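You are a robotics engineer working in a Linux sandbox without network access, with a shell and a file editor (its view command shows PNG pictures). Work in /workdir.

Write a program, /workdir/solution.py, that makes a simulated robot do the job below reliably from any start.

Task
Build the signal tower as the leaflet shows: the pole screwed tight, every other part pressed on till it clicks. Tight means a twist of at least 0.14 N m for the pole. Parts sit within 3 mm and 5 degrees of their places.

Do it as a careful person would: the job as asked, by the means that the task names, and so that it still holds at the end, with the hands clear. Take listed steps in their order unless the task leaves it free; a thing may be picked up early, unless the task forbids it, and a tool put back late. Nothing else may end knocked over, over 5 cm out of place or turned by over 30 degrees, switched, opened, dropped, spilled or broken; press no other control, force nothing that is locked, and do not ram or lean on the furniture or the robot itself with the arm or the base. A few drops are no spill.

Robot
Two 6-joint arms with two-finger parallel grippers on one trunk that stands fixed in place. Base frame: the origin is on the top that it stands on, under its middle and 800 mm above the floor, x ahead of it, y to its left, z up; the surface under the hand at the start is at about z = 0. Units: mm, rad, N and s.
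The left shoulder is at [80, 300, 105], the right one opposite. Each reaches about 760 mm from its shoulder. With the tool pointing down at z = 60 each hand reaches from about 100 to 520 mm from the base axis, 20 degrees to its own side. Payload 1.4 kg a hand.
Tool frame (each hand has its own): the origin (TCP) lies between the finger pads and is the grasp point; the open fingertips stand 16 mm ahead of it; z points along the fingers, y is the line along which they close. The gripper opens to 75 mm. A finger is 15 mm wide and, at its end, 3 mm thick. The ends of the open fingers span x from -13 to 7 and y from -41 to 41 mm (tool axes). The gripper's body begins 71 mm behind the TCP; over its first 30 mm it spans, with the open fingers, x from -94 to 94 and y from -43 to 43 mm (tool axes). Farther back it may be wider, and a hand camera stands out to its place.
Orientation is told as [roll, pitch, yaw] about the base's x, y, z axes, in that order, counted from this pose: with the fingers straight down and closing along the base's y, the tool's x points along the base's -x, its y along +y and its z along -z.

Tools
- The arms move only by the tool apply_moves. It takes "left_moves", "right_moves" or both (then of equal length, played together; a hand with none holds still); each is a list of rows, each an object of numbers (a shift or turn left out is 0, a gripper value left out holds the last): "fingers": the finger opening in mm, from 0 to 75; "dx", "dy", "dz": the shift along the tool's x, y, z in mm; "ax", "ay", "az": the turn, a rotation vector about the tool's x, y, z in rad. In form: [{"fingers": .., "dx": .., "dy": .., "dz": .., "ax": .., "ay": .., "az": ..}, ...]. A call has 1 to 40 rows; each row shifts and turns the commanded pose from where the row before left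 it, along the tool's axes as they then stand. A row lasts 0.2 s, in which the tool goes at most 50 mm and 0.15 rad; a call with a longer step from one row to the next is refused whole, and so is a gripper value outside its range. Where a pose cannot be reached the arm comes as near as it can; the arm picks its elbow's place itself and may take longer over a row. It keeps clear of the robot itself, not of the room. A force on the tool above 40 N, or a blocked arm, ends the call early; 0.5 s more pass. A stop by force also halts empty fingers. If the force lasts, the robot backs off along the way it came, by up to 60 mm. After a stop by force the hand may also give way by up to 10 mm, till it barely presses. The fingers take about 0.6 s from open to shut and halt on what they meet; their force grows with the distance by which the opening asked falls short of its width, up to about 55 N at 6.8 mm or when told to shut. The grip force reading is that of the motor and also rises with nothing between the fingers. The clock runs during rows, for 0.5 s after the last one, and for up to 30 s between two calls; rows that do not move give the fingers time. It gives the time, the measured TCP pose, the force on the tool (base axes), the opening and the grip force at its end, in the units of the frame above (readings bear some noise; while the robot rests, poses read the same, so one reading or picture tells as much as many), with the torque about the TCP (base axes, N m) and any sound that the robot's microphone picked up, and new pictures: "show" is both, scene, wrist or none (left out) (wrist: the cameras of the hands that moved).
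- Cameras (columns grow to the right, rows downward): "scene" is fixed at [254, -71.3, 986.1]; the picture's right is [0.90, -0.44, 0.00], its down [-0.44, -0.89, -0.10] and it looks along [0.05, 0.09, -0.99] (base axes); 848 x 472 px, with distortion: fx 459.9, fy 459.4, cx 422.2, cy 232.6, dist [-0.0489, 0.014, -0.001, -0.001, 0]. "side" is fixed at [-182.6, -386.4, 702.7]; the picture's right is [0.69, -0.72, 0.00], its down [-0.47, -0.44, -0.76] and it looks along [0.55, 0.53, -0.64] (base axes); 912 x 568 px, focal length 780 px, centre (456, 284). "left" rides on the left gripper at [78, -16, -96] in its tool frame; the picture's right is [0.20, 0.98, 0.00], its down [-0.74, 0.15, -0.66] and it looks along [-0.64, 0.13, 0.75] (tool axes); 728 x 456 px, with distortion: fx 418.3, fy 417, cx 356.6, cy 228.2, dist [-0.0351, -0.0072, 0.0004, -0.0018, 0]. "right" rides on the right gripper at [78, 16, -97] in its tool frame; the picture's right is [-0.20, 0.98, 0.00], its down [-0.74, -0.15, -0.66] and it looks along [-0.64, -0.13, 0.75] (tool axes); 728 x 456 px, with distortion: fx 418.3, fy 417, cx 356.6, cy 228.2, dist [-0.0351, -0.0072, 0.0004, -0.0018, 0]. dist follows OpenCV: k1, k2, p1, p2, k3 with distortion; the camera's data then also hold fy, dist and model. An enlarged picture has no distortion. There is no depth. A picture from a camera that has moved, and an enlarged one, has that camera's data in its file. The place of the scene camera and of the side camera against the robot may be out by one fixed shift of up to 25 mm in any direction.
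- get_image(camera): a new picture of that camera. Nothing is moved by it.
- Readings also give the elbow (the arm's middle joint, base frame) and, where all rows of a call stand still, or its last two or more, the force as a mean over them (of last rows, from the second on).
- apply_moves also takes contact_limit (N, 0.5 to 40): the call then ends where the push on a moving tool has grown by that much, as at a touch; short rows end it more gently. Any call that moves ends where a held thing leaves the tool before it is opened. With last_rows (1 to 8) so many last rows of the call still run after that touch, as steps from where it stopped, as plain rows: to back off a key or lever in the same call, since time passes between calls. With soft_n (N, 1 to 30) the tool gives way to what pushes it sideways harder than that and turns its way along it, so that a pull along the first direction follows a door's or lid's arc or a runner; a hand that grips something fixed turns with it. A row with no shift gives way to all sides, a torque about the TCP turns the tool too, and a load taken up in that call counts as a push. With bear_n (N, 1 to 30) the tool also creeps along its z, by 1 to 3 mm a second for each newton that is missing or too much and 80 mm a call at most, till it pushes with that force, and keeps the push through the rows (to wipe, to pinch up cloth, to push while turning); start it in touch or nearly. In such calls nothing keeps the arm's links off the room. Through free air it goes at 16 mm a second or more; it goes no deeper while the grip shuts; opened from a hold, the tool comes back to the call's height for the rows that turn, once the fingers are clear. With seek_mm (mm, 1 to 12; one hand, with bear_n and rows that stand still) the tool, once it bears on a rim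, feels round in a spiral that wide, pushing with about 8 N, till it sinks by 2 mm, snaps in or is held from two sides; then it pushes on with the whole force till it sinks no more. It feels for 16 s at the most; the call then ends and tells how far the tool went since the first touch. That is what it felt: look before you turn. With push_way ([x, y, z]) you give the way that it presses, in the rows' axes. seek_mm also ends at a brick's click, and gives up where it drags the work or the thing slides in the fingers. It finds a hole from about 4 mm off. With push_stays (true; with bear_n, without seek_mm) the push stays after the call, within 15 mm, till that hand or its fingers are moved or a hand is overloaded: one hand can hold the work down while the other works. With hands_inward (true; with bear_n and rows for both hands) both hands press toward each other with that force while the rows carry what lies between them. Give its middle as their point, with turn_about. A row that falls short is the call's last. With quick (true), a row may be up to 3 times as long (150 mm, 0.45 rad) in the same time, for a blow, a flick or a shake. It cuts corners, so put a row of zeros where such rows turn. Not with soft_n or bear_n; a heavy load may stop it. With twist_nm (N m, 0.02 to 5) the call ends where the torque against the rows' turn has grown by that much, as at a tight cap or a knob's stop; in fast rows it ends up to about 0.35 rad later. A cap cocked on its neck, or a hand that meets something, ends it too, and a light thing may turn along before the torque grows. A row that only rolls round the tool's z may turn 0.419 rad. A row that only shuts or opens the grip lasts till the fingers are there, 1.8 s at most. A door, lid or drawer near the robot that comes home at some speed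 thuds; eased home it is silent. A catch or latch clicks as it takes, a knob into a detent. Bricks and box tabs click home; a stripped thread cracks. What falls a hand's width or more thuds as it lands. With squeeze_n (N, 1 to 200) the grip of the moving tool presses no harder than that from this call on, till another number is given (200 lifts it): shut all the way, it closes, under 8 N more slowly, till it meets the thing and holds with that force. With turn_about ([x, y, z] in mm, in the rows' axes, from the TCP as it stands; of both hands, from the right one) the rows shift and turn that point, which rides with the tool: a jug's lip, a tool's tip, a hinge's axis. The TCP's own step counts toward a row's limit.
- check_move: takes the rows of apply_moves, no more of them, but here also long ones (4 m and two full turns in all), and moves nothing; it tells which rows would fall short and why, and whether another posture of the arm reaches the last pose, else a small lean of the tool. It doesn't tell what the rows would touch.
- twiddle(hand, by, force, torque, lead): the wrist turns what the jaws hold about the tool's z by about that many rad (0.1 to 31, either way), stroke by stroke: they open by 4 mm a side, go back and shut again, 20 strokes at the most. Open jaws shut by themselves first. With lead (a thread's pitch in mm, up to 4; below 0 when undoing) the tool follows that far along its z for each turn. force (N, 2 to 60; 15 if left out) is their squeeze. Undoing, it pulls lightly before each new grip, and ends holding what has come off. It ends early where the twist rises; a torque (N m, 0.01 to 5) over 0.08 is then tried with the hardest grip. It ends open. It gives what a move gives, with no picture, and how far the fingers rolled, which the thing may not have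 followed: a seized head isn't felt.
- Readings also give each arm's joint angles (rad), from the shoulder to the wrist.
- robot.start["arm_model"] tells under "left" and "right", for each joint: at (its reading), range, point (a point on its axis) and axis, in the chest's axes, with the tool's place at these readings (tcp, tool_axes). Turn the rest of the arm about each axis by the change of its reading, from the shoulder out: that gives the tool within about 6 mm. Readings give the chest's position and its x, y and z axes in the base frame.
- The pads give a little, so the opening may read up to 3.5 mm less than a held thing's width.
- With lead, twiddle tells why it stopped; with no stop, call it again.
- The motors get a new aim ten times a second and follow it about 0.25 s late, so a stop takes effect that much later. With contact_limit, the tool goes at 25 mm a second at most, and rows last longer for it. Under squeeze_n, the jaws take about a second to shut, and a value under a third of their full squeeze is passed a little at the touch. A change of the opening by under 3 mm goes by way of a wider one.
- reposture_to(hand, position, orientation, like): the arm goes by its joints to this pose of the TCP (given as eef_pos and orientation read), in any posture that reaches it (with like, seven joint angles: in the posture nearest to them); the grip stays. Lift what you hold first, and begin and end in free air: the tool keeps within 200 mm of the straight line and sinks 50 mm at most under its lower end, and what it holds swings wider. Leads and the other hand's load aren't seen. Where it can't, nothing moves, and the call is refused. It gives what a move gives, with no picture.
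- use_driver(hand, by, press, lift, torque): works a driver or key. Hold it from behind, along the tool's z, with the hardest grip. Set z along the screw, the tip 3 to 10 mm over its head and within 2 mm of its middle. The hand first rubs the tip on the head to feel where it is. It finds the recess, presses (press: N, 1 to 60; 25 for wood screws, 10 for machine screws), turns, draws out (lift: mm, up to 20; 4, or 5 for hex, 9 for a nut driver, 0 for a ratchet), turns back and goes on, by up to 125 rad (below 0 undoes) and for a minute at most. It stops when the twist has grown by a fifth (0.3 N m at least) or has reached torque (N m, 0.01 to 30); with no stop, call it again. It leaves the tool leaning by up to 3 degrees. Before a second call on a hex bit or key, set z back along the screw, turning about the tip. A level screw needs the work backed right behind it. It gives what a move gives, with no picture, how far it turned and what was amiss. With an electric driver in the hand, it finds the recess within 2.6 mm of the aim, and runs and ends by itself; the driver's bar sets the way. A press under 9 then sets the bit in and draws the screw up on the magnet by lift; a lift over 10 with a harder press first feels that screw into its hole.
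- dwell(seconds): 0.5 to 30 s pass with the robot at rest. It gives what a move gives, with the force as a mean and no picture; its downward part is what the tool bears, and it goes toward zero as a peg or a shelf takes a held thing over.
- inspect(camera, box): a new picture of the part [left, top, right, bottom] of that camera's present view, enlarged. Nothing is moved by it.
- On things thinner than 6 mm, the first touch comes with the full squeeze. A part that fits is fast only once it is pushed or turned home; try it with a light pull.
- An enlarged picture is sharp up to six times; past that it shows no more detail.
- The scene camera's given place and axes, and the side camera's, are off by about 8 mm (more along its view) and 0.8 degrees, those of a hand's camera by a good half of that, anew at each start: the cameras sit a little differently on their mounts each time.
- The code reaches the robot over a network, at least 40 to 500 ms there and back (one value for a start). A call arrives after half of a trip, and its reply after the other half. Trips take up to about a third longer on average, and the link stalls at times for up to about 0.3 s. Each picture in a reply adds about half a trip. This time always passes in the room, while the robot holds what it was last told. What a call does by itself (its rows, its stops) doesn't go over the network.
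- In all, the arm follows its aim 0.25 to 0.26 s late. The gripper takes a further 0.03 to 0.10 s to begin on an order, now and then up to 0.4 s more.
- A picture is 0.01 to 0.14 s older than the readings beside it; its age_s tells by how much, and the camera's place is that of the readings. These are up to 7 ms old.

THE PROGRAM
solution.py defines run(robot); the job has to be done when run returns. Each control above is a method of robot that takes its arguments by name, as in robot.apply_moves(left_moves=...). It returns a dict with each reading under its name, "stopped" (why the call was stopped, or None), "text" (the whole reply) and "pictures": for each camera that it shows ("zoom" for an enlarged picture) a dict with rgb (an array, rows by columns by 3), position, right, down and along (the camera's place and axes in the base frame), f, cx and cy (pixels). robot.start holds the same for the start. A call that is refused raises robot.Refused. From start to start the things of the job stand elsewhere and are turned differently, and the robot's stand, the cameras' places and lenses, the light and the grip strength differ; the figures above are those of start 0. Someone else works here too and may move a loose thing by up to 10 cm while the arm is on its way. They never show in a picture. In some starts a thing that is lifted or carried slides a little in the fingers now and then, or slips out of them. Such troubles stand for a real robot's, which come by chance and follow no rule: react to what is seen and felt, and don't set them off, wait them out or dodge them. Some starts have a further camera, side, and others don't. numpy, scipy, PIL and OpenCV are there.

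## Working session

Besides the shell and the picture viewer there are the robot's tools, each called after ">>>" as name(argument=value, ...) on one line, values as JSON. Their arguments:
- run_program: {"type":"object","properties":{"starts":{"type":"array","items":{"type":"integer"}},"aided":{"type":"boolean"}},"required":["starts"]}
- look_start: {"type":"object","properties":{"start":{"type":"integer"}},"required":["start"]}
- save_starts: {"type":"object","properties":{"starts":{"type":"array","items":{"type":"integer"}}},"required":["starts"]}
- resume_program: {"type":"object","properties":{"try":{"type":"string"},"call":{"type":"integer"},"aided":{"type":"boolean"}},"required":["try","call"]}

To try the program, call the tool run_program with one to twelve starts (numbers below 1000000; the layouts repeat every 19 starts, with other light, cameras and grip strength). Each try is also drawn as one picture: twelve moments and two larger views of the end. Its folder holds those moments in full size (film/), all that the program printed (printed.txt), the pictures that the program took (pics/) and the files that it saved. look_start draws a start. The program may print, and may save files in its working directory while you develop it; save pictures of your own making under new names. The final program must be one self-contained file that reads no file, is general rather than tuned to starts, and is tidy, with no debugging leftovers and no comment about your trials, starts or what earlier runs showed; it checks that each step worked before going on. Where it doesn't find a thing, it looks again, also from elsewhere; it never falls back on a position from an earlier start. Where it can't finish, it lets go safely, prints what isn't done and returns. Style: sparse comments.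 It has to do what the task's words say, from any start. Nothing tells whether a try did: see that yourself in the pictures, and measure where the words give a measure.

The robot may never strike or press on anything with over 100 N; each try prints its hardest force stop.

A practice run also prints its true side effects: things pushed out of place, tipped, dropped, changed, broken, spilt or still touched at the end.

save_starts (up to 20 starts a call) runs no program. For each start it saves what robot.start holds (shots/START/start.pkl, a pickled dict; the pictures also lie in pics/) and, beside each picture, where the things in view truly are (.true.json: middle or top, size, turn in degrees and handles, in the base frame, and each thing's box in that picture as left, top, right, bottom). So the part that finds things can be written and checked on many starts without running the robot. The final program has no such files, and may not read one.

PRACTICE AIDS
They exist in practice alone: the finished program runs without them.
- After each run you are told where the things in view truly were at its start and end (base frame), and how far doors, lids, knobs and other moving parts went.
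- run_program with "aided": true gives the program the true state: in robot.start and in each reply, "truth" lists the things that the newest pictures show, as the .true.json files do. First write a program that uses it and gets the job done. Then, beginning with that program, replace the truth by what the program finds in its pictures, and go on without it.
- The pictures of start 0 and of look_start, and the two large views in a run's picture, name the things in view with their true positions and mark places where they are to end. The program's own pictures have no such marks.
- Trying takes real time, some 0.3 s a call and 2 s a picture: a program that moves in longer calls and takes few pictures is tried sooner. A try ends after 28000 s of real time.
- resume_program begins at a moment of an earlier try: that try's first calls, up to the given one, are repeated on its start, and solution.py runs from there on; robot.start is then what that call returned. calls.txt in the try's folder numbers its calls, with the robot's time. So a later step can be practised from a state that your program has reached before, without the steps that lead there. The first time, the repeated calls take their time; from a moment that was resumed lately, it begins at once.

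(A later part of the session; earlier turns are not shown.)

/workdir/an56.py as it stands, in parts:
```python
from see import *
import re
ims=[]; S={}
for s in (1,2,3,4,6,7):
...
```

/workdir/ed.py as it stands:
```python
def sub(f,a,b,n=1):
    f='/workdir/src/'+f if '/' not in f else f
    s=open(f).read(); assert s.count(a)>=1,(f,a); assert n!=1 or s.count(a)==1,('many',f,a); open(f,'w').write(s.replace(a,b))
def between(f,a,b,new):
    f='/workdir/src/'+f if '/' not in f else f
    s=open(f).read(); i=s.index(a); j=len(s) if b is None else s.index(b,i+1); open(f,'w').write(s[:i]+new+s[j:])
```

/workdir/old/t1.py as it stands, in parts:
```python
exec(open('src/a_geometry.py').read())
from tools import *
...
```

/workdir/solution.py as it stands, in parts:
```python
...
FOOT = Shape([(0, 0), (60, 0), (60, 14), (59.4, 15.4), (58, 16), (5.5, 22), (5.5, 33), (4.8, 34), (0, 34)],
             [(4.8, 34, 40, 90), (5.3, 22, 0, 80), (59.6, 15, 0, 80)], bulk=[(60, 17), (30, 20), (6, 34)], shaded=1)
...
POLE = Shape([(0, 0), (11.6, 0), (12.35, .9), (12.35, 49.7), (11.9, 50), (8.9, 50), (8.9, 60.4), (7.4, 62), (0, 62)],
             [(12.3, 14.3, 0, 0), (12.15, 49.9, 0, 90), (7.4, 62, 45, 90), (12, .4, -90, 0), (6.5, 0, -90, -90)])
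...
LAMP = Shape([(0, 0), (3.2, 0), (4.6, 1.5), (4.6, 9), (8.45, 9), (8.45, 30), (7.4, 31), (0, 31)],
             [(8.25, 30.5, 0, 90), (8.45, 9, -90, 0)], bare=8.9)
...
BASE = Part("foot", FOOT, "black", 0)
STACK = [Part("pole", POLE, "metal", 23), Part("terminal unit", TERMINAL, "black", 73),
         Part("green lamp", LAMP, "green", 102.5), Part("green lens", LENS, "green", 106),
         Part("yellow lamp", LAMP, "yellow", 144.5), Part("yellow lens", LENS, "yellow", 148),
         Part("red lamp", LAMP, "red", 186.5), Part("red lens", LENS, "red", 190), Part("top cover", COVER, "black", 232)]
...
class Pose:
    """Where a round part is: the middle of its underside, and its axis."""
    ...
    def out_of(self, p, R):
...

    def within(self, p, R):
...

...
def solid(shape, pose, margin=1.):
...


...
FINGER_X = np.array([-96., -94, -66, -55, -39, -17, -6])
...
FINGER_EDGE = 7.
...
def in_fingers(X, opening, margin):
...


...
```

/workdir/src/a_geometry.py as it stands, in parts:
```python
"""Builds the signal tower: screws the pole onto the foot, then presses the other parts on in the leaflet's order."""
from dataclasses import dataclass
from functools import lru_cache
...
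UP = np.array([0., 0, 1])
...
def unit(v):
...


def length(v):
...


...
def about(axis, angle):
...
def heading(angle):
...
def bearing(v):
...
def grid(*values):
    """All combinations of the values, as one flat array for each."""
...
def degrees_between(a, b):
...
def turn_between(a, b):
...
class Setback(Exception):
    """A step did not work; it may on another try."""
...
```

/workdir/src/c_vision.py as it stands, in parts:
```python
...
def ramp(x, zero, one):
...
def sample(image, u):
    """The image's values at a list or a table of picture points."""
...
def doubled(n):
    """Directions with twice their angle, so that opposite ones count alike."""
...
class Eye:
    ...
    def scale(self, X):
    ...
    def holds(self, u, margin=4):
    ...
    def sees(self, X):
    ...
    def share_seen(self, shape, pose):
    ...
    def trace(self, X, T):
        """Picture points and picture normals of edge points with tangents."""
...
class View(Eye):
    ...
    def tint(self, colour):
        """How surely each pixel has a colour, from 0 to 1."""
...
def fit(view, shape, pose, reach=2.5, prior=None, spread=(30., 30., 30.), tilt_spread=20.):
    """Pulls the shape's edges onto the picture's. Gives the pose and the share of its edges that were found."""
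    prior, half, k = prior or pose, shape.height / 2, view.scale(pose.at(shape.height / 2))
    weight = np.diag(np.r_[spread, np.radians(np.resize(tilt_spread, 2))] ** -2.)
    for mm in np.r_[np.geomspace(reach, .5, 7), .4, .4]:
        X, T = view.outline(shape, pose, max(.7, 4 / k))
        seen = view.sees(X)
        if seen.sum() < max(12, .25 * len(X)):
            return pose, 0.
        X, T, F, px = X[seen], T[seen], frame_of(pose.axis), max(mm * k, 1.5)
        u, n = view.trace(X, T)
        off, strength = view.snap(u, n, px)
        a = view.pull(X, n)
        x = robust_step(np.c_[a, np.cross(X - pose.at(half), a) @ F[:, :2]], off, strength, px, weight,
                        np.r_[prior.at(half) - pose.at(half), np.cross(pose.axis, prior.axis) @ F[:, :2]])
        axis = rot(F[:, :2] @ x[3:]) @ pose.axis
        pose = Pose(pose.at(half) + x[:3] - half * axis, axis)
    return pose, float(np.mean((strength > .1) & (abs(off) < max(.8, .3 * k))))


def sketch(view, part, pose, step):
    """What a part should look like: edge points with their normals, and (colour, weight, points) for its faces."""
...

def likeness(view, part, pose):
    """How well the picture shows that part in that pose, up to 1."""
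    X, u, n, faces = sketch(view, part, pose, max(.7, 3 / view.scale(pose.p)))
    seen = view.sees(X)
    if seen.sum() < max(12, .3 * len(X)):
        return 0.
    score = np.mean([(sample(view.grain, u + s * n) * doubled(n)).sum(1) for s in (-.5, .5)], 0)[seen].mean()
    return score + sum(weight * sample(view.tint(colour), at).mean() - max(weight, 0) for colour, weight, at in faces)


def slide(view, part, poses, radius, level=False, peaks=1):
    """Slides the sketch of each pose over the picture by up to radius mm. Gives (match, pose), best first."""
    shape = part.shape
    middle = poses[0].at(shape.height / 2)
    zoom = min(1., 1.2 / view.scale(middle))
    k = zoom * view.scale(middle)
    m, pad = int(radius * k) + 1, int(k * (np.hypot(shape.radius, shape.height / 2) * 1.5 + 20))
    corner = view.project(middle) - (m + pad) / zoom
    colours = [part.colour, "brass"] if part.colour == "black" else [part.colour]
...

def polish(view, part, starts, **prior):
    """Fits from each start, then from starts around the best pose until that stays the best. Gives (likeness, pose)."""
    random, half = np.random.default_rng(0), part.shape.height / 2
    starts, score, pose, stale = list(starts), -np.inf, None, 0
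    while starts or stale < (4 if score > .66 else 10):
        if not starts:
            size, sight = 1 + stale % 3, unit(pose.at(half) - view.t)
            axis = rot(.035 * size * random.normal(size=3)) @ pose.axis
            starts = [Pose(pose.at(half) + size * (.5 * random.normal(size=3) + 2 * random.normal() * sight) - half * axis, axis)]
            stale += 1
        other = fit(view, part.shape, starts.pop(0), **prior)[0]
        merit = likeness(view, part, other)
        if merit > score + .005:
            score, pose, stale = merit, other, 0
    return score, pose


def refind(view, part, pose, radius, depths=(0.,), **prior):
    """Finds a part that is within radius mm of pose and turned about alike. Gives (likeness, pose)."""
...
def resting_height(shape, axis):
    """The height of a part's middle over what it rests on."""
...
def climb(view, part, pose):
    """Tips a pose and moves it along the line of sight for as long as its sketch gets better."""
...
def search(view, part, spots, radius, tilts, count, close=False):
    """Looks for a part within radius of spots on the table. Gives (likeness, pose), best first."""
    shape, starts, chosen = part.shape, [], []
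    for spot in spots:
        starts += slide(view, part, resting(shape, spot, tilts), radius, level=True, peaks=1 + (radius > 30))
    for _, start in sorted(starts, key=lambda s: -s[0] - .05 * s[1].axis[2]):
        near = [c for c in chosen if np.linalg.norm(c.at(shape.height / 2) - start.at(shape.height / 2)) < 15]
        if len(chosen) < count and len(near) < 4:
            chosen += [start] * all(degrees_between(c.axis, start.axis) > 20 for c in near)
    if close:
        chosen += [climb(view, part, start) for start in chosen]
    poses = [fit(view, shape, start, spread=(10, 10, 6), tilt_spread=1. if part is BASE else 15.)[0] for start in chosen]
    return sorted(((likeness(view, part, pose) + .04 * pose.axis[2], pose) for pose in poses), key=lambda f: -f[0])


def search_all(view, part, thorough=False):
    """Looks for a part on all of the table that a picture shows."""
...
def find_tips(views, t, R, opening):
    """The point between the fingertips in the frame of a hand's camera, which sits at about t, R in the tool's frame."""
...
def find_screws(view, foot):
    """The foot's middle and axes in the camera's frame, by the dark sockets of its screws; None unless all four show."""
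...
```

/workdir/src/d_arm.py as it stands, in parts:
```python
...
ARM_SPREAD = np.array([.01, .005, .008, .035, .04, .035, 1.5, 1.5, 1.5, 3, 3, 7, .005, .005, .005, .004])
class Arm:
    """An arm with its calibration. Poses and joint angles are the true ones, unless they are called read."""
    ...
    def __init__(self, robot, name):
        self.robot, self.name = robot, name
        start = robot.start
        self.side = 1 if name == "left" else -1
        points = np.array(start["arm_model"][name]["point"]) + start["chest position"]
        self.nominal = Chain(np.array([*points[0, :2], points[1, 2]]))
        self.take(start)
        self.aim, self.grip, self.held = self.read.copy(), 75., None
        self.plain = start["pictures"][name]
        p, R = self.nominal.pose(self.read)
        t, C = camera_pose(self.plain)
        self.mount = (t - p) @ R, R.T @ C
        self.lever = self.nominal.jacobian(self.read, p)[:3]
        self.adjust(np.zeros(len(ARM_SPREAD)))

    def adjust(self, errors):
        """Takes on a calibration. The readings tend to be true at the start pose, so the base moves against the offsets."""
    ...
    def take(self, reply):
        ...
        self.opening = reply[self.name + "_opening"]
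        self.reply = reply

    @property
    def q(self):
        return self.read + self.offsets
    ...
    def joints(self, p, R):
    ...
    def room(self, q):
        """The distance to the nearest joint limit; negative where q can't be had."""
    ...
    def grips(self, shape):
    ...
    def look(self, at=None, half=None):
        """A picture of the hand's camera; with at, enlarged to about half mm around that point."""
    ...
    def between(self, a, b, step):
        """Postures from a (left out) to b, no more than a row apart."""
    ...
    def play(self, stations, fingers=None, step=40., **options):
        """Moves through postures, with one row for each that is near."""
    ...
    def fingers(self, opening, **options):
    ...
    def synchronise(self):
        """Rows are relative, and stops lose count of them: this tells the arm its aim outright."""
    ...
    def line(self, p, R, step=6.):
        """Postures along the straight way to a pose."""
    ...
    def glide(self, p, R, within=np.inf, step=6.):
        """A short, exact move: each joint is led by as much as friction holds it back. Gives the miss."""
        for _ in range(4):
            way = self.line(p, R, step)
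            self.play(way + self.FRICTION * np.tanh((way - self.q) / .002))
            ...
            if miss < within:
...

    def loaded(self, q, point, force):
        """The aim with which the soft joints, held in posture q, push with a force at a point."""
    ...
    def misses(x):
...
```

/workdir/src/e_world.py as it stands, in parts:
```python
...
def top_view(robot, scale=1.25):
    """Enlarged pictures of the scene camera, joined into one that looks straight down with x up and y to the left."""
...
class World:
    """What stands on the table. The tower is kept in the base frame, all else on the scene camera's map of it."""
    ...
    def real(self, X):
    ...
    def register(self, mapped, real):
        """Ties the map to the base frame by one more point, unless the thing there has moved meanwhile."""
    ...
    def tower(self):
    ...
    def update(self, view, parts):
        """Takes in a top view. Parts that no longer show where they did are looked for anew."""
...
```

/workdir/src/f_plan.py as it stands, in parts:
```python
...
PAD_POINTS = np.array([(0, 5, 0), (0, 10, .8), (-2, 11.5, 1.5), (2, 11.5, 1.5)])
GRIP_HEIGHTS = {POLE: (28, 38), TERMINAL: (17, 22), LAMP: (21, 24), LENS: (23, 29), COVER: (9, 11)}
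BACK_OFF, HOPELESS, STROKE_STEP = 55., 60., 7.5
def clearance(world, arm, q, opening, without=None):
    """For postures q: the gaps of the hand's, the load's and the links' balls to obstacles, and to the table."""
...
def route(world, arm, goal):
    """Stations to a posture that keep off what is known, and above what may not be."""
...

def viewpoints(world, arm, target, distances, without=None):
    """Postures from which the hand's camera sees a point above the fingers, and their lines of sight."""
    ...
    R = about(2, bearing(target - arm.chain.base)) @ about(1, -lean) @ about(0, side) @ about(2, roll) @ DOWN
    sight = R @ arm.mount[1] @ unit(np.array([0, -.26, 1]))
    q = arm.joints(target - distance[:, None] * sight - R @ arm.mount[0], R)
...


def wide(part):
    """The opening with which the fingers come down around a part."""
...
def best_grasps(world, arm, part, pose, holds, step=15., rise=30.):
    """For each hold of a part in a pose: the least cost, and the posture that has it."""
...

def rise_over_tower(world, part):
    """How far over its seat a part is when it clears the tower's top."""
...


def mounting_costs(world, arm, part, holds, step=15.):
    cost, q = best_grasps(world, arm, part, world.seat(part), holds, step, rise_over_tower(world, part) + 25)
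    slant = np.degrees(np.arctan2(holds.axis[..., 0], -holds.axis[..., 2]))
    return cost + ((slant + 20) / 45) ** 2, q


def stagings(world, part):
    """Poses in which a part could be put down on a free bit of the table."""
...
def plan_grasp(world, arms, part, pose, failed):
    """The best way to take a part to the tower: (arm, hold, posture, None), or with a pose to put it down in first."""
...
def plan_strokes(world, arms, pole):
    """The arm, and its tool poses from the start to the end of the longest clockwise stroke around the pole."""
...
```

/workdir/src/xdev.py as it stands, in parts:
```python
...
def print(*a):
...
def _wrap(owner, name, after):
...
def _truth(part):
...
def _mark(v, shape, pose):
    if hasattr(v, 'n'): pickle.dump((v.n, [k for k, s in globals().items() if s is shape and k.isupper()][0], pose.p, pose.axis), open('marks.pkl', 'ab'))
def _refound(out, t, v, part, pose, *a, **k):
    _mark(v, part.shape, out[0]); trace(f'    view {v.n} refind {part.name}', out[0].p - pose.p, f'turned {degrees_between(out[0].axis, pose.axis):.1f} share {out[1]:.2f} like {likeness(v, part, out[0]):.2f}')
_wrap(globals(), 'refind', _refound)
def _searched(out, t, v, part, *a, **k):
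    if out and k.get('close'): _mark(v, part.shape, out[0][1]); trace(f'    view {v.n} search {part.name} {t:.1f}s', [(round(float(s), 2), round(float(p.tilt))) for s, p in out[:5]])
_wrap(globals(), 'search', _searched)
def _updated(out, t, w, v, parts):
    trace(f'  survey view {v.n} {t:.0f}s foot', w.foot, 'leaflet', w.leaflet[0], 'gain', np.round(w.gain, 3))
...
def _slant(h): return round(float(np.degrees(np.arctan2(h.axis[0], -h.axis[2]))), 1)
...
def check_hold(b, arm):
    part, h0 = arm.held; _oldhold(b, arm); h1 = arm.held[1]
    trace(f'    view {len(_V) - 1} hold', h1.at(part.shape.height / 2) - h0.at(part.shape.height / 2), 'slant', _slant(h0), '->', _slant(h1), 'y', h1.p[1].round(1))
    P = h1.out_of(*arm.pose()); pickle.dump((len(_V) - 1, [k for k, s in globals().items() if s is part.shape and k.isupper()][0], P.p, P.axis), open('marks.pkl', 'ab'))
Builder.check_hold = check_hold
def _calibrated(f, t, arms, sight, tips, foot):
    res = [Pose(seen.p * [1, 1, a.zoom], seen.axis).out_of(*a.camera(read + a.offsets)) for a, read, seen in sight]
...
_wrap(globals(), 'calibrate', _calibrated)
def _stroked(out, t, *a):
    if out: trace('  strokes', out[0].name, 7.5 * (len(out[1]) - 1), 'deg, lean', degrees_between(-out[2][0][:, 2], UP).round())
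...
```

```bash
cd /workdir; export OMP_NUM_THREADS=1 OPENBLAS_NUM_THREADS=1; python - <<'E'
from ed import *
sub('a_geometry.py','from dataclasses import dataclass','import re\nfrom dataclasses import dataclass')
between('c_vision.py','def likeness','def slide','''def likeness(view, part, pose, colours=1.):
    """How well the picture shows that part in that pose, up to 1; with colours=0, by its edges alone."""
    X, u, n, faces = sketch(view, part, pose, max(.7, 3 / view.scale(pose.p)))
    seen = view.sees(X)
    if seen.sum() < max(12, .3 * len(X)):
        return 0.
    score = np.mean([(sample(view.grain, u + s * n) * doubled(n)).sum(1) for s in (-.5, .5)], 0)[seen].mean()
    return score + colours * sum(weight * sample(view.tint(colour), at).mean() - max(weight, 0) for colour, weight, at in faces)


''')
sub('c_vision.py',"merit = likeness(view, part, other)","merit = likeness(view, part, other, 0)")
sub('c_vision.py',"4 if score > .66 else 10","4 if score > .7 else 9")
sub('c_vision.py','''    """Pulls the shape's edges onto the picture's. Gives the pose and the share of its edges that were found."""''','''    """Pulls the shape's edges onto the picture's; the spreads tell how far it may stray from the prior pose."""''')
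sub('c_vision.py',"            return pose, 0.\n","            break\n")
sub('c_vision.py',"    return pose, float(np.mean((strength > .1) & (abs(off) < max(.8, .3 * k))))","    return pose")
sub('c_vision.py',"**prior)[0]\n        merit","**prior)\n        merit")
sub('c_vision.py',"else 15.)[0] for start in chosen]","else 15.) for start in chosen]")
sub('d_arm.py',"        self.take(start)\n        self.aim, self.grip, self.held = self.read.copy(), 75., None","        self.take(start)\n        self.aim, self.grip, self.held, self.latched = self.read.copy(), 75., None, False")
sub('d_arm.py','''        self.reply = reply
''','''        self.reply = reply
        for sound in re.findall("snap|click|pop", "".join(re.findall("heard:.*", reply["text"]))):
            self.latched = sound != "pop"
''')
sub('d_arm.py',"        for _ in range(4):\n            way = self.line","        for _ in range(3):\n            way = self.line")
sub('f_plan.py',"COVER: (9, 11)}","COVER: (10.5, 12.5)}")
sub('f_plan.py',"def viewpoints(world, arm, target, distances, without=None):","def viewpoints(world, arm, target, distances, without=None):")
sub('f_plan.py',"np.array([0, -.26, 1])","np.array([0, -.22, 1])")
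sub('f_plan.py','''    return cost + ((slant + 20) / 45) ** 2, q''','''    tips = np.minimum(*(((corner - holds.p) * holds.axis).sum(-1) for corner in ([FINGER_EDGE, 0, 16], [FINGER_X[-1], 0, 16])))
    return cost + ((slant + 20) / 45) ** 2 + 2 * ramp(tips, 4.5, 1.5) + HOPELESS * (tips < .5), q''')
sub('f_plan.py',"def mounting_costs(world, arm, part, holds, step=15.):\n",'''def mounting_costs(world, arm, part, holds, step=15.):
    """Fingertips that reach lower than the part would land on the tower before it is home."""
''')
E
cat > src/g_build.py <<'E'


# ---------------------------------------------------------------- the job

PARKED = np.array([1.55, -.25, 1.75, .9, 0, 0])
POLE_UNSCREWED, TIGHT_TWIST = 5.3, .2
PRESSES = (5, 9, 13, 18, 24)
HOPS = np.vstack([np.zeros(3), 2.7 * heading(np.radians([0, 180, 60, 240, 120, 300])), 5 * heading(np.arange(10) * 1.9), np.zeros(3)])


class Builder:
    def __init__(self, robot):
        self.robot = robot
        self.arms = [Arm(robot, "left"), Arm(robot, "right")]
        self.world = World(self.arms)
        self.on_tower, self.upset, self.turned = False, False, 0.
        self.setbacks, self.tried_grasps, self.tried_sights = 0, [], []

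    def go(self, arm, q, fingers=None):
        """To a posture through free air, with the other arm out of the way."""
        for other in self.arms:
            if other is not arm:
                self.park(other)
        arm.play(route(self.world, arm, q), fingers)
        arm.synchronise()

    def park(self, arm):
        goal = PARKED * [arm.side, 1, 1, 1, 1, 1] + arm.offsets
        if abs(arm.q - goal).max() > .1:
            arm.play(route(self.world, arm, goal))
            arm.synchronise()

    def survey(self):
        for arm in sorted(self.arms, key=lambda arm: -arm.pose()[0][2]):
            self.park(arm)
        in_hand = [arm.held[0] for arm in self.arms if arm.held]
        self.world.update(top_view(self.robot), [part for part in STACK if part not in self.world.built + in_hand])
        if BASE not in self.world.leads:
            raise Setback("the foot is not in sight")

    # ------------------------------------------------------------ calibration

    def calibrate(self):
        """Both hands look at the foot from many sides; that shows how their true poses differ from the read ones."""
        world = self.world
        self.survey()
        before = world.leads[BASE][1].p
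        sightings, tips = zip(*map(self.tour, self.arms))
        foot, miss = calibrate(self.arms, sum(sightings, []), tips)
        self.survey()
        if miss > 7 or length(world.leads[BASE][1].p - before) > 4:
            for arm in self.arms:
                arm.adjust(0 * ARM_SPREAD)
            raise Setback("the foot was moved")
        world.foot = foot
        world.register(before, foot)

    def tour(self, arm, count=7):
        """Gives an arm's sightings of the foot, and where its camera sees the fingertips."""
        foot = Pose(self.world.foot, UP)
        postures, sights = viewpoints(self.world, arm, foot.at(10), (250, 310, 380))
        postures = postures[sights[:, 2] < -.5]
        if len(postures) < 2 * count:
            raise Setback("the foot can't be looked at")
        spread = postures * [3, 2, 2, 1.5, 1.3, .7]
        chosen = [self.setbacks * 7 % len(spread) if self.setbacks else length(spread - spread.mean(0)).argmin()]
        while len(chosen) < count + 4:
            chosen.append(length(spread[:, None] - spread[chosen]).min(1).argmax())
        sightings, views = [], []
        while chosen and len(sightings) < count:
            self.go(arm, postures[chosen.pop(abs(postures[chosen[:count - len(sightings)]] - arm.q).max(1).argmin())], 75)
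            views.append(arm.look())
            score, pose = refind(views[-1], BASE, foot, 85, (-20, -10, 0, 10, 20), reach=4)
            if score > .4:
                view = arm.look(pose.at(10), 72)
                screws = find_screws(view, fit(view, FOOT, pose))
                sightings += [(arm, arm.read, *screws)] if screws else []
        if len(sightings) < count - 2:
            raise Setback("the foot is not where it was")
        return sightings, find_tips(views, *arm.mount, 75.)

    # ------------------------------------------------------------ finding and taking a part

    def look_around_tower(self, arm, at=None, half=None, without=None):
        """A picture in which the parts of the tower, all but one, are known to hide what is behind them."""
        view = arm.look(at, half)
        view.blockers += [solid(part.shape, self.world.seat(part)) for part in self.world.built[1:] if part is not without]
        return view

    def inspect(self, part, guess):
        """Looks at a part closely, from up to three sides. Gives its pose, or None if it isn't there."""
        shape, views, poses = part.shape, [], []
        for _ in range(3):
            middle, options = guess.at(shape.height / 2), []
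            for arm in self.arms:
                q, sight = viewpoints(self.world, arm, middle, (190, 230, 290), part)
                cost = (2 * abs(sight[:, 2] + .78) + 4 * ramp(abs(sight @ guess.axis), .3 if guess.tilt > 60 else .78, 1)
                        + length(arm.pose(q)[0] - middle) / 100 + .3 * length(q[:, 4:]) + .5 * length(q - arm.q)
                        + sum(5 * ramp(sight @ other, .75, 1) for other in self.tried_sights[-4:]))
                options += [(c, arm, posture) for c, posture in zip(cost, q)]
            if not options:
                return None
            _, arm, q = min(options, key=lambda option: option[0])
            self.go(arm, q, 75)
            view = self.look_around_tower(arm, middle, shape.radius + 40, part)
            views.append(view)
            self.tried_sights.append(unit(middle - view.t))
            spot = middle - resting_height(shape, guess.axis) * UP
            found = search(view, part, [spot], 32, (0, 20, 45, 70, 90, 180), 5, close=True)
            found = [pose for _, pose in found[:4] if abs((pose.at(shape.height / 2) - middle)[2]) < 30]
            poses += [polish(view, part, [pose])[1] for pose in found[:1]] + found[1:]
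            if not poses:
                return None
            scores = np.array([[likeness(v, part, fit(v, shape, pose, 3., spread=(2, 2, 2), tilt_spread=.5)) for v in views]
                               for pose in poses]).mean(1) + [.03 * pose.axis[2] for pose in poses]
            best, guess = scores.max(), poses[scores.argmax()]
            rival = max([score for score, pose in zip(scores, poses) if degrees_between(pose.axis, guess.axis) > 12], default=0)
            if best < .35:
                return None
            if best > .78 - .08 * len(views) and best - rival > .07 and abs(self.tried_sights[-1] @ guess.axis) < .9:
                break
        return guess if best > .45 else None

    def sweep(self, part):
        """Looks over the table with the hands' cameras, first where the tower hides it from above."""
        world, half = self.world, part.shape.height / 2
        spots = [world.foot + [20, 90, 0], world.foot + [20, -90, 0], *np.transpose(grid((400., 220.), (280, 60, -160), [0]))]
        for spot in spots:
            options = [(sight[2] + .1 * length(q - arm.q), arm, q) for arm in self.arms
                       for q, sight in zip(*viewpoints(world, arm, spot, (300, 380)))]
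            if options:
                _, arm, q = min(options, key=lambda option: option[0])
                self.go(arm, q, 75)
                for score, guess in search_all(self.look_around_tower(arm), part, thorough=True)[:1]:
                    pose = score > .35 and world.gap(guess.at(half), part) > -10 and self.inspect(part, guess)
                    if pose:
                        return pose

    def locate(self, part):
        world, half = self.world, part.shape.height / 2
        if self.on_tower:
            self.on_tower = False
            pose = self.inspect(part, Pose(world.seat(part).at(4), UP))
            if pose:
                return pose
        _, lead = world.leads.get(part, (0, None))
        pose = lead and self.inspect(part, Pose(world.real(lead.p), lead.axis))
        if pose:
            world.register(lead.at(half), pose.at(half))
            return pose
        world.leads.pop(part, None)
        world.misses.append((part, lead.at(half) if lead else np.zeros(3)))
        pose = sum(missed is part for missed, _ in world.misses) % 3 == 0 and self.sweep(part)
        if not pose:
            raise Setback("it is not in sight")
        return pose

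    def pick(self, arm, part, pose, hold, q):
        shape, (p, R) = part.shape, arm.pose(q)
        self.tried_grasps.append(q)
        self.go(arm, arm.joints(p - BACK_OFF * R[:, 2], R), wide(part))
        view = arm.look(pose.at(shape.height / 2), shape.height / 2 + shape.radius + 5)
        score, found = refind(view, part, pose, 10, prior=pose, spread=(4, 4, 2), tilt_spread=2.)
        if score < .45 or likeness(view, part, found) < .3:
            self.tried_grasps.pop()
            raise Setback("it is no longer there")
        R = turn_between(pose.axis, found.axis) @ R
        p = found.p - R @ hold.p
        arm.glide(p - 25 * R[:, 2], R, 3., step=12.)
        if arm.glide(p, R, 2.) > 3.5:
            raise Setback("the fingers met something")
        arm.fingers(0, squeeze_n=200)
        arm.fingers(0)
        if not arm.grips(shape):
            raise Setback("the grasp missed")
        arm.held = part, found.within(*arm.pose())
        self.world.leads.pop(part, None)
        arm.glide(p + 30 * UP, R)
        self.check_hold(arm)
        self.tried_grasps.pop()

    def check_hold(self, arm):
        """Measures how the part sits in the fingers now. It can only have slid or turned along the pads."""
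        (part, hold), (p, R), opening = arm.held, arm.pose(), arm.opening
        shape, half = part.shape, part.shape.height / 2
        if not arm.grips(shape):
            raise Setback("it slipped out")
        view = arm.look(p + R @ hold.at(half), half + shape.radius + 5)
        view.t, view.R, view.blockers = (view.t - p) @ R, R.T @ view.R, [lambda X: in_fingers(X, opening, 1.)]
        axis = unit(hold.axis * [1, 0, 1])
        hold = Pose(hold.at(half) * [1, 0, 1] - half * axis, axis)
        starts = [hold, climb(view, part, slide(view, part, [hold], 14)[0][1])]
        score, found = polish(view, part, starts, prior=hold, spread=(3, .7, 3), tilt_spread=(.5, 8.))
        axis = unit(found.axis * [1, 0, 1])
        arm.held = part, Pose(found.at(half) - half * axis, axis) if score > .4 else hold

    def let_go(self, arm, opening):
        arm.fingers(opening)
        arm.held = None
        self.back_off(arm)

    def back_off(self, arm):
        p, R = arm.pose()
        for shift in ([40 * UP] if arm.held else []) + [-BACK_OFF * R[:, 2], -BACK_OFF / 2 * R[:, 2]]:
            if arm.room(arm.line(p + shift, R)).min() > -.01:
                return arm.glide(p + shift, R, step=12.)

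    def put_down(self, arm, poses):
        part, hold = arm.held
        cost, q, pose = min(((*best_grasps(self.world, arm, part, pose, hold), pose) for pose in poses), key=lambda o: o[0][0])
        if cost[0] > HOPELESS:
            raise Setback("there is no place to put it down")
        p, R = arm.pose(q[0])
        self.go(arm, arm.joints(p + 30 * UP, R))
        arm.glide(p - UP, R, step=4.)
        self.let_go(arm, wide(part))
        return pose

    def fetch(self, part):
        """Takes a part so that it can go on the tower, if need be by putting it down the right way round first."""
        pose = self.locate(part)
        for _ in range(4):
            arm, hold, q, staging = plan_grasp(self.world, self.arms, part, pose, self.tried_grasps)
            self.pick(arm, part, pose, hold, q)
            if staging is None:
                return arm
            self.tried_sights = []
            pose = self.inspect(part, self.put_down(arm, [staging]))
            if pose is None:
                raise Setback("it rolled away")
        raise Setback("it can't be turned the right way round")

    # ------------------------------------------------------------ putting a part on

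    def sight_tower(self, arm, p, R):
        """From near a tool pose: measures where the tower stands, by its topmost wide part. Gives how far off that was."""
        world = self.world
        anchor = [part for part in world.built if part.shape.radius > 20][-1]
        seat, above = world.seat(anchor), world.tower()[world.built.index(anchor) + 1:]

        def blockers(q):
            held = [(arm.held[0].shape, arm.held[1].out_of(*arm.pose(q)))] if arm.held else []
            return [solid(*thing, 2.) for thing in above + held]

        def merit(shift):
            q = arm.joints(p + shift, R)
            if arm.room(q) < .02 or np.min(clearance(world, arm, q, arm.grip if not arm.held else arm.opening)) < 3:
                return -9 - length(shift)
            eye = arm.eye(q)
            eye.blockers += blockers(q)
            return min(eye.share_seen(anchor.shape, seat), .7) - length(shift) / 250

        level = unit(np.cross(R[:, 1], UP))
        shift = max((a * level + b * R[:, 1] + c * UP for a, b, c in zip(*grid((0, -30, 30, -60, 60), (0, -40, 40), (0, 20)))), key=merit)
        self.go(arm, arm.joints(p + shift, R))
        if arm.held:
            self.check_hold(arm)
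        view = arm.look(seat.at(anchor.shape.height / 2), anchor.shape.radius + 25)
        view.blockers += blockers(arm.q)
        score, pose = refind(view, anchor, seat, 20, prior=seat, spread=(15, 15, 1.5), tilt_spread=.5)
        if score < .45:
            raise Setback("the tower is not where it was")
        off = pose.at(anchor.shape.height / 2) - seat.at(anchor.shape.height / 2)
        world.foot = world.foot + off * [1, 1, 0]
        return off

    def mount(self, arm):
        """Sets the held part on the tower and presses until it clicks; the pole is only set on its stud."""
        world, (part, hold) = self.world, arm.held
        cost, q = mounting_costs(world, arm, part, hold, 5.)
        if cost[0] > HOPELESS / 2 or self.setbacks % 3 == 2 and self.on_tower:
            self.on_tower = False
            self.put_down(arm, stagings(world, part))
            raise Setback("it sits badly in the fingers")
        (p, R), rise = arm.pose(q[0]), rise_over_tower(world, part)
        off = self.sight_tower(arm, p + (rise + 18) * UP, R)
        hold, rest = arm.held[1], POLE_UNSCREWED * (part.shape is POLE)
        R = turn_between(R @ hold.axis, UP) @ R
        p = world.seat(part).at(rest + off[2] / 2) - R @ hold.p
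        self.on_tower, arm.latched = True, False
        arm.glide(p + (rise - rest + 12) * UP, R, 3., step=12.)
        try:
            self.feel_home(arm, part, p, R, rise_over_tower(world, part, LAMP) - rest)
        except Setback:
            if not arm.latched:
                raise
        world.built.append(part)
        arm.play([arm.q])
        self.let_go(arm, wide(part))
        if not (self.stands(arm, part, rest) and (arm.latched or part.shape is POLE)):
            world.built.pop()
            raise Setback("it came off again")
        self.on_tower, self.turned = False, 0.

    def feel_home(self, arm, part, p, R, entry):
        """Lowers the part to the tool pose p, R. Where it lands on a rim, which is entry mm higher, it hops to a spot nearby."""
        for hop in HOPS @ about(2, bearing(np.cross(R[:, 1], UP))).T:
            arm.glide(p + hop + (entry + 4) * UP, R)
            arm.glide(p + hop, R, step=4.)
            for force in PRESSES:
                if arm.latched:
                    return
                here = arm.pose()[0]
                arm.play([arm.loaded(arm.joints(np.r_[here[:2], p[2]], R), self.world.seat(part).p, -force * UP)], step=12.)
                height = arm.pose()[0][2] - p[2]
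                if arm.latched or (part.shape is POLE and abs(height) < entry / 2):
                    return
                if height < -5:
                    raise Setback("nothing is under it")
                if height > entry / 2 + 1 or part.shape is POLE:
                    break
        raise Setback("it doesn't go in")

    def stands(self, arm, part, rest):
        """Whether a part that was just let go is seen on the tower."""
        half, seat = part.shape.height / 2, Pose(self.world.seat(part).at(rest), UP)
        view = arm.look(seat.at(half), half + part.shape.radius + 5)
        if refind(view, part, seat, 4, prior=seat, spread=(3, 3, 3), tilt_spread=1.5)[0] > .5:
            return True
        pose = self.inspect(part, seat)
        return pose is not None and length(pose.at(half) - seat.at(half)) < 12 and pose.tilt < 10

    def stroke(self, arm, way, at):
        """Goes round the pole from way[at] to the first posture, grips, and turns. Gives where it ended, and the twists."""
        arm.play(way[at::-1])
        arm.synchronise()
        arm.glide(*arm.pose(way[0]), 2.)
        arm.fingers(0, squeeze_n=34 if self.turned < 4 * 360 else 50)
        arm.fingers(0)
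        if not arm.grips(POLE):
            raise Setback("the fingers missed the pole")
        pressing, twists = [arm.loaded(q, self.world.seat(STACK[0]).p, -4 * UP) for q in way], []
        for at in range(2, len(way), 2):
            arm.play(pressing[at - 1:at + 1])
            twists.append(arm.reply[arm.name + "_moment"][2])
            if tight(twists):
                break
        arm.play([arm.q])
        arm.fingers(wide(STACK[0]))
        return at, twists

    def screw(self):
        """Turns the pole stroke by stroke. The squeeze is such that the fingers slip before the thread could strip."""
        world, pole = self.world, STACK[0]
        if self.setbacks:
            self.survey()
        arm, p, R = plan_strokes(world, self.arms, Pose(world.seat(pole).at(POLE_UNSCREWED / 2), UP))
        at = middle = len(p) // 2
        arm.grip = wide(pole)
        p = p + self.sight_tower(arm, p[at] - BACK_OFF * R[at, :, 2], R[at]) * [1, 1, 0]
        arm.glide(p[at] - BACK_OFF * R[at, :, 2], R[at], step=12.)
        arm.glide(p[at], R[at], 2.)
        way, twists, limit = arm.joints(p, R), [], self.turned + 5 * 360
        while not tight(twists) and self.turned < limit:
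            at, twists = self.stroke(arm, way, at)
            self.turned += at * STROKE_STEP
        crossed = self.turned < 1.5 * 360
        while crossed and self.turned > -90:
            back, _ = self.stroke(arm, way[::-1], len(way) - 1 - at)
            at, self.turned = len(way) - 1 - back, self.turned - back * STROKE_STEP
        arm.play(way[np.linspace(at, middle, abs(at - middle) + 1).round().astype(int)])
        self.back_off(arm)
        if crossed or not tight(twists):
            raise Setback("the thread has not caught")

    # ------------------------------------------------------------ the whole job

    def recover(self):
        """After a setback: opens hands that hold nothing, and brings the arms into free air."""
        for arm in self.arms:
            if arm.held:
                arm.fingers(0)
                if arm.held[0] in self.world.built or not arm.grips(arm.held[0].shape):
                    arm.held = None
            if abs(arm.q[0]) < 1.4:
                if not arm.held:
                    arm.fingers(min(75, max(arm.grip, arm.opening + 15)))
                self.back_off(arm)

    def add(self, part):
        if part not in self.world.built:
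            self.survey()
            self.mount(next((arm for arm in self.arms if arm.held), None) or self.fetch(part))

    def stand_clear(self):
        for arm in self.arms:
            if arm.held:
                self.put_down(arm, stagings(self.world, arm.held[0]))
        for arm in self.arms:
            self.park(arm)

    def persist(self, name, step, tries):
        self.tried_grasps, self.tried_sights = [], []
        for self.setbacks in range(tries):
            try:
                if self.upset:
                    self.upset = False
                    self.recover()
                step()
                return True
            except (Setback, self.robot.Refused) as setback:
                print(f"{name}: {setback}")
                self.upset = True
        return False

    def build(self):
        steps = [("finding the foot", self.calibrate, 4)]
        steps += [(f"putting on the {part.name}", lambda part=part: self.add(part), 10) for part in STACK]
        steps.insert(2, ("screwing the pole tight", self.screw, 4))
        while steps and self.persist(*steps[0]):
            steps.pop(0)
        self.persist("standing clear", self.stand_clear, 3)
        print("Not done: " + ", ".join(name for name, _, _ in steps) if steps else "The tower is built.")


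def tight(twists):
    """The twist readings bear the joints' friction, so it takes several high ones in a row."""
    high = [twist > TIGHT_TWIST for twist in twists[-3:]]
    return high == [True] * 3 or (high[-2:] == [True] * 2 and twists[-1] > 1.35 * TIGHT_TWIST)


def run(robot):
    Builder(robot).build()
E
python - <<'E'
from ed import *
between('f_plan.py','def rise_over_tower','def mounting_costs','''def rise_over_tower(world, part, but=None):
    """How far over its seat a part is when it clears the tower's top, parts of one shape left out."""
    return max(pose.p[2] + shape.height for shape, pose in world.tower() if shape is not but) - part.seat


''')
between('xdev.py','def _refound','def _searched','''def _refound(out, t, v, part, pose, *a, **k):
    _mark(v, part.shape, out[1]); trace(f'    view {v.n} refind {part.name} {t:.1f}s', out[1].p - pose.p, f'turned {degrees_between(out[1].axis, pose.axis):.1f} edges {out[0]:.2f} like {likeness(v, part, out[1]):.2f}')
_wrap(globals(), 'refind', _refound)
_P = [0]
def _polished(out, t, *a, **k): _P[0] = out[0]
_wrap(globals(), 'polish', _polished)
''')
sub('xdev.py',"'y', h1.p[1].round(1))","'y', h1.p[1].round(1), f'edges {_P[0]:.2f}')")
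between('xdev.py','def _calibrated','def _stroked','''def _calibrated(out, t, arms, sight, tips):
    trace(f'  calibrated {t:.1f}s foot', out[0], 'truth', _truth(BASE), 'n', len(sight), 'worst', round(out[1], 1))
    for a in arms: trace('    ', a.name, np.degrees(a.offsets), a.mount_error[:3], np.degrees(a.mount_error[3:]), round(a.zoom, 3))
_wrap(globals(), 'calibrate', _calibrated)
_oldfeel = Builder.feel_home
def feel_home(b, arm, part, p, R, entry):
    n = _N[0]; trace('  target', p, 'entry', entry)
    try: _oldfeel(b, arm, part, p, R, entry)
    finally:
        d = arm.pose()[0] - p; L = about(2, bearing(np.cross(R[:, 1], UP)))
        trace('  HOME', part.name, arm.name, 'calls', _N[0] - n, 'latched', arm.latched, 'off', d @ L, 'slant', _slant(arm.held[1]), 'q', np.degrees(arm.q).round())
Builder.feel_home = feel_home
''')
E
./mk.sh src/xdev.py; python -c "
import solution"
```

```text
(no output)
```

```bash
cd /workdir && ls && wc -l src/*.py
```

```text
__pycache__
an21.py
an22.py
an23.py
an24.py
an25.py
an26.py
an27.py
an28.py
an29.py
an30.py
an31.py
an32.py
an33.py
an34.py
an35.py
an36.py
an37.py
an38.py
an39.py
an40.py
an41.py
an42.py
an43.py
an44.py
an45.py
an46.py
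an47.py
an48.py
an49.py
an50.py
an51.py
an52.py
an53.py
an54.py
an55.py
an56.py
blocks.pkl
cal.pkl
cal0.pkl
cal2.pkl
cal3.pkl
cal4.pkl
data.py
ed.py
exp_self.py
fits.pkl
hand.pkl
lib.py
mk.sh
old
pics
pol1.pkl
pol5.pkl
runs
see.py
shifts.pkl
shots
show.py
solution.py
src
start0
tips.pkl
tools.py
tops.pkl
tr.sh
v
  115 src/a_geometry.py
  126 src/b_shapes.py
  341 src/c_vision.py
  162 src/d_arm.py
  177 src/e_world.py
  187 src/f_plan.py
  423 src/g_build.py
  102 src/xdev.py
 1633 total
```

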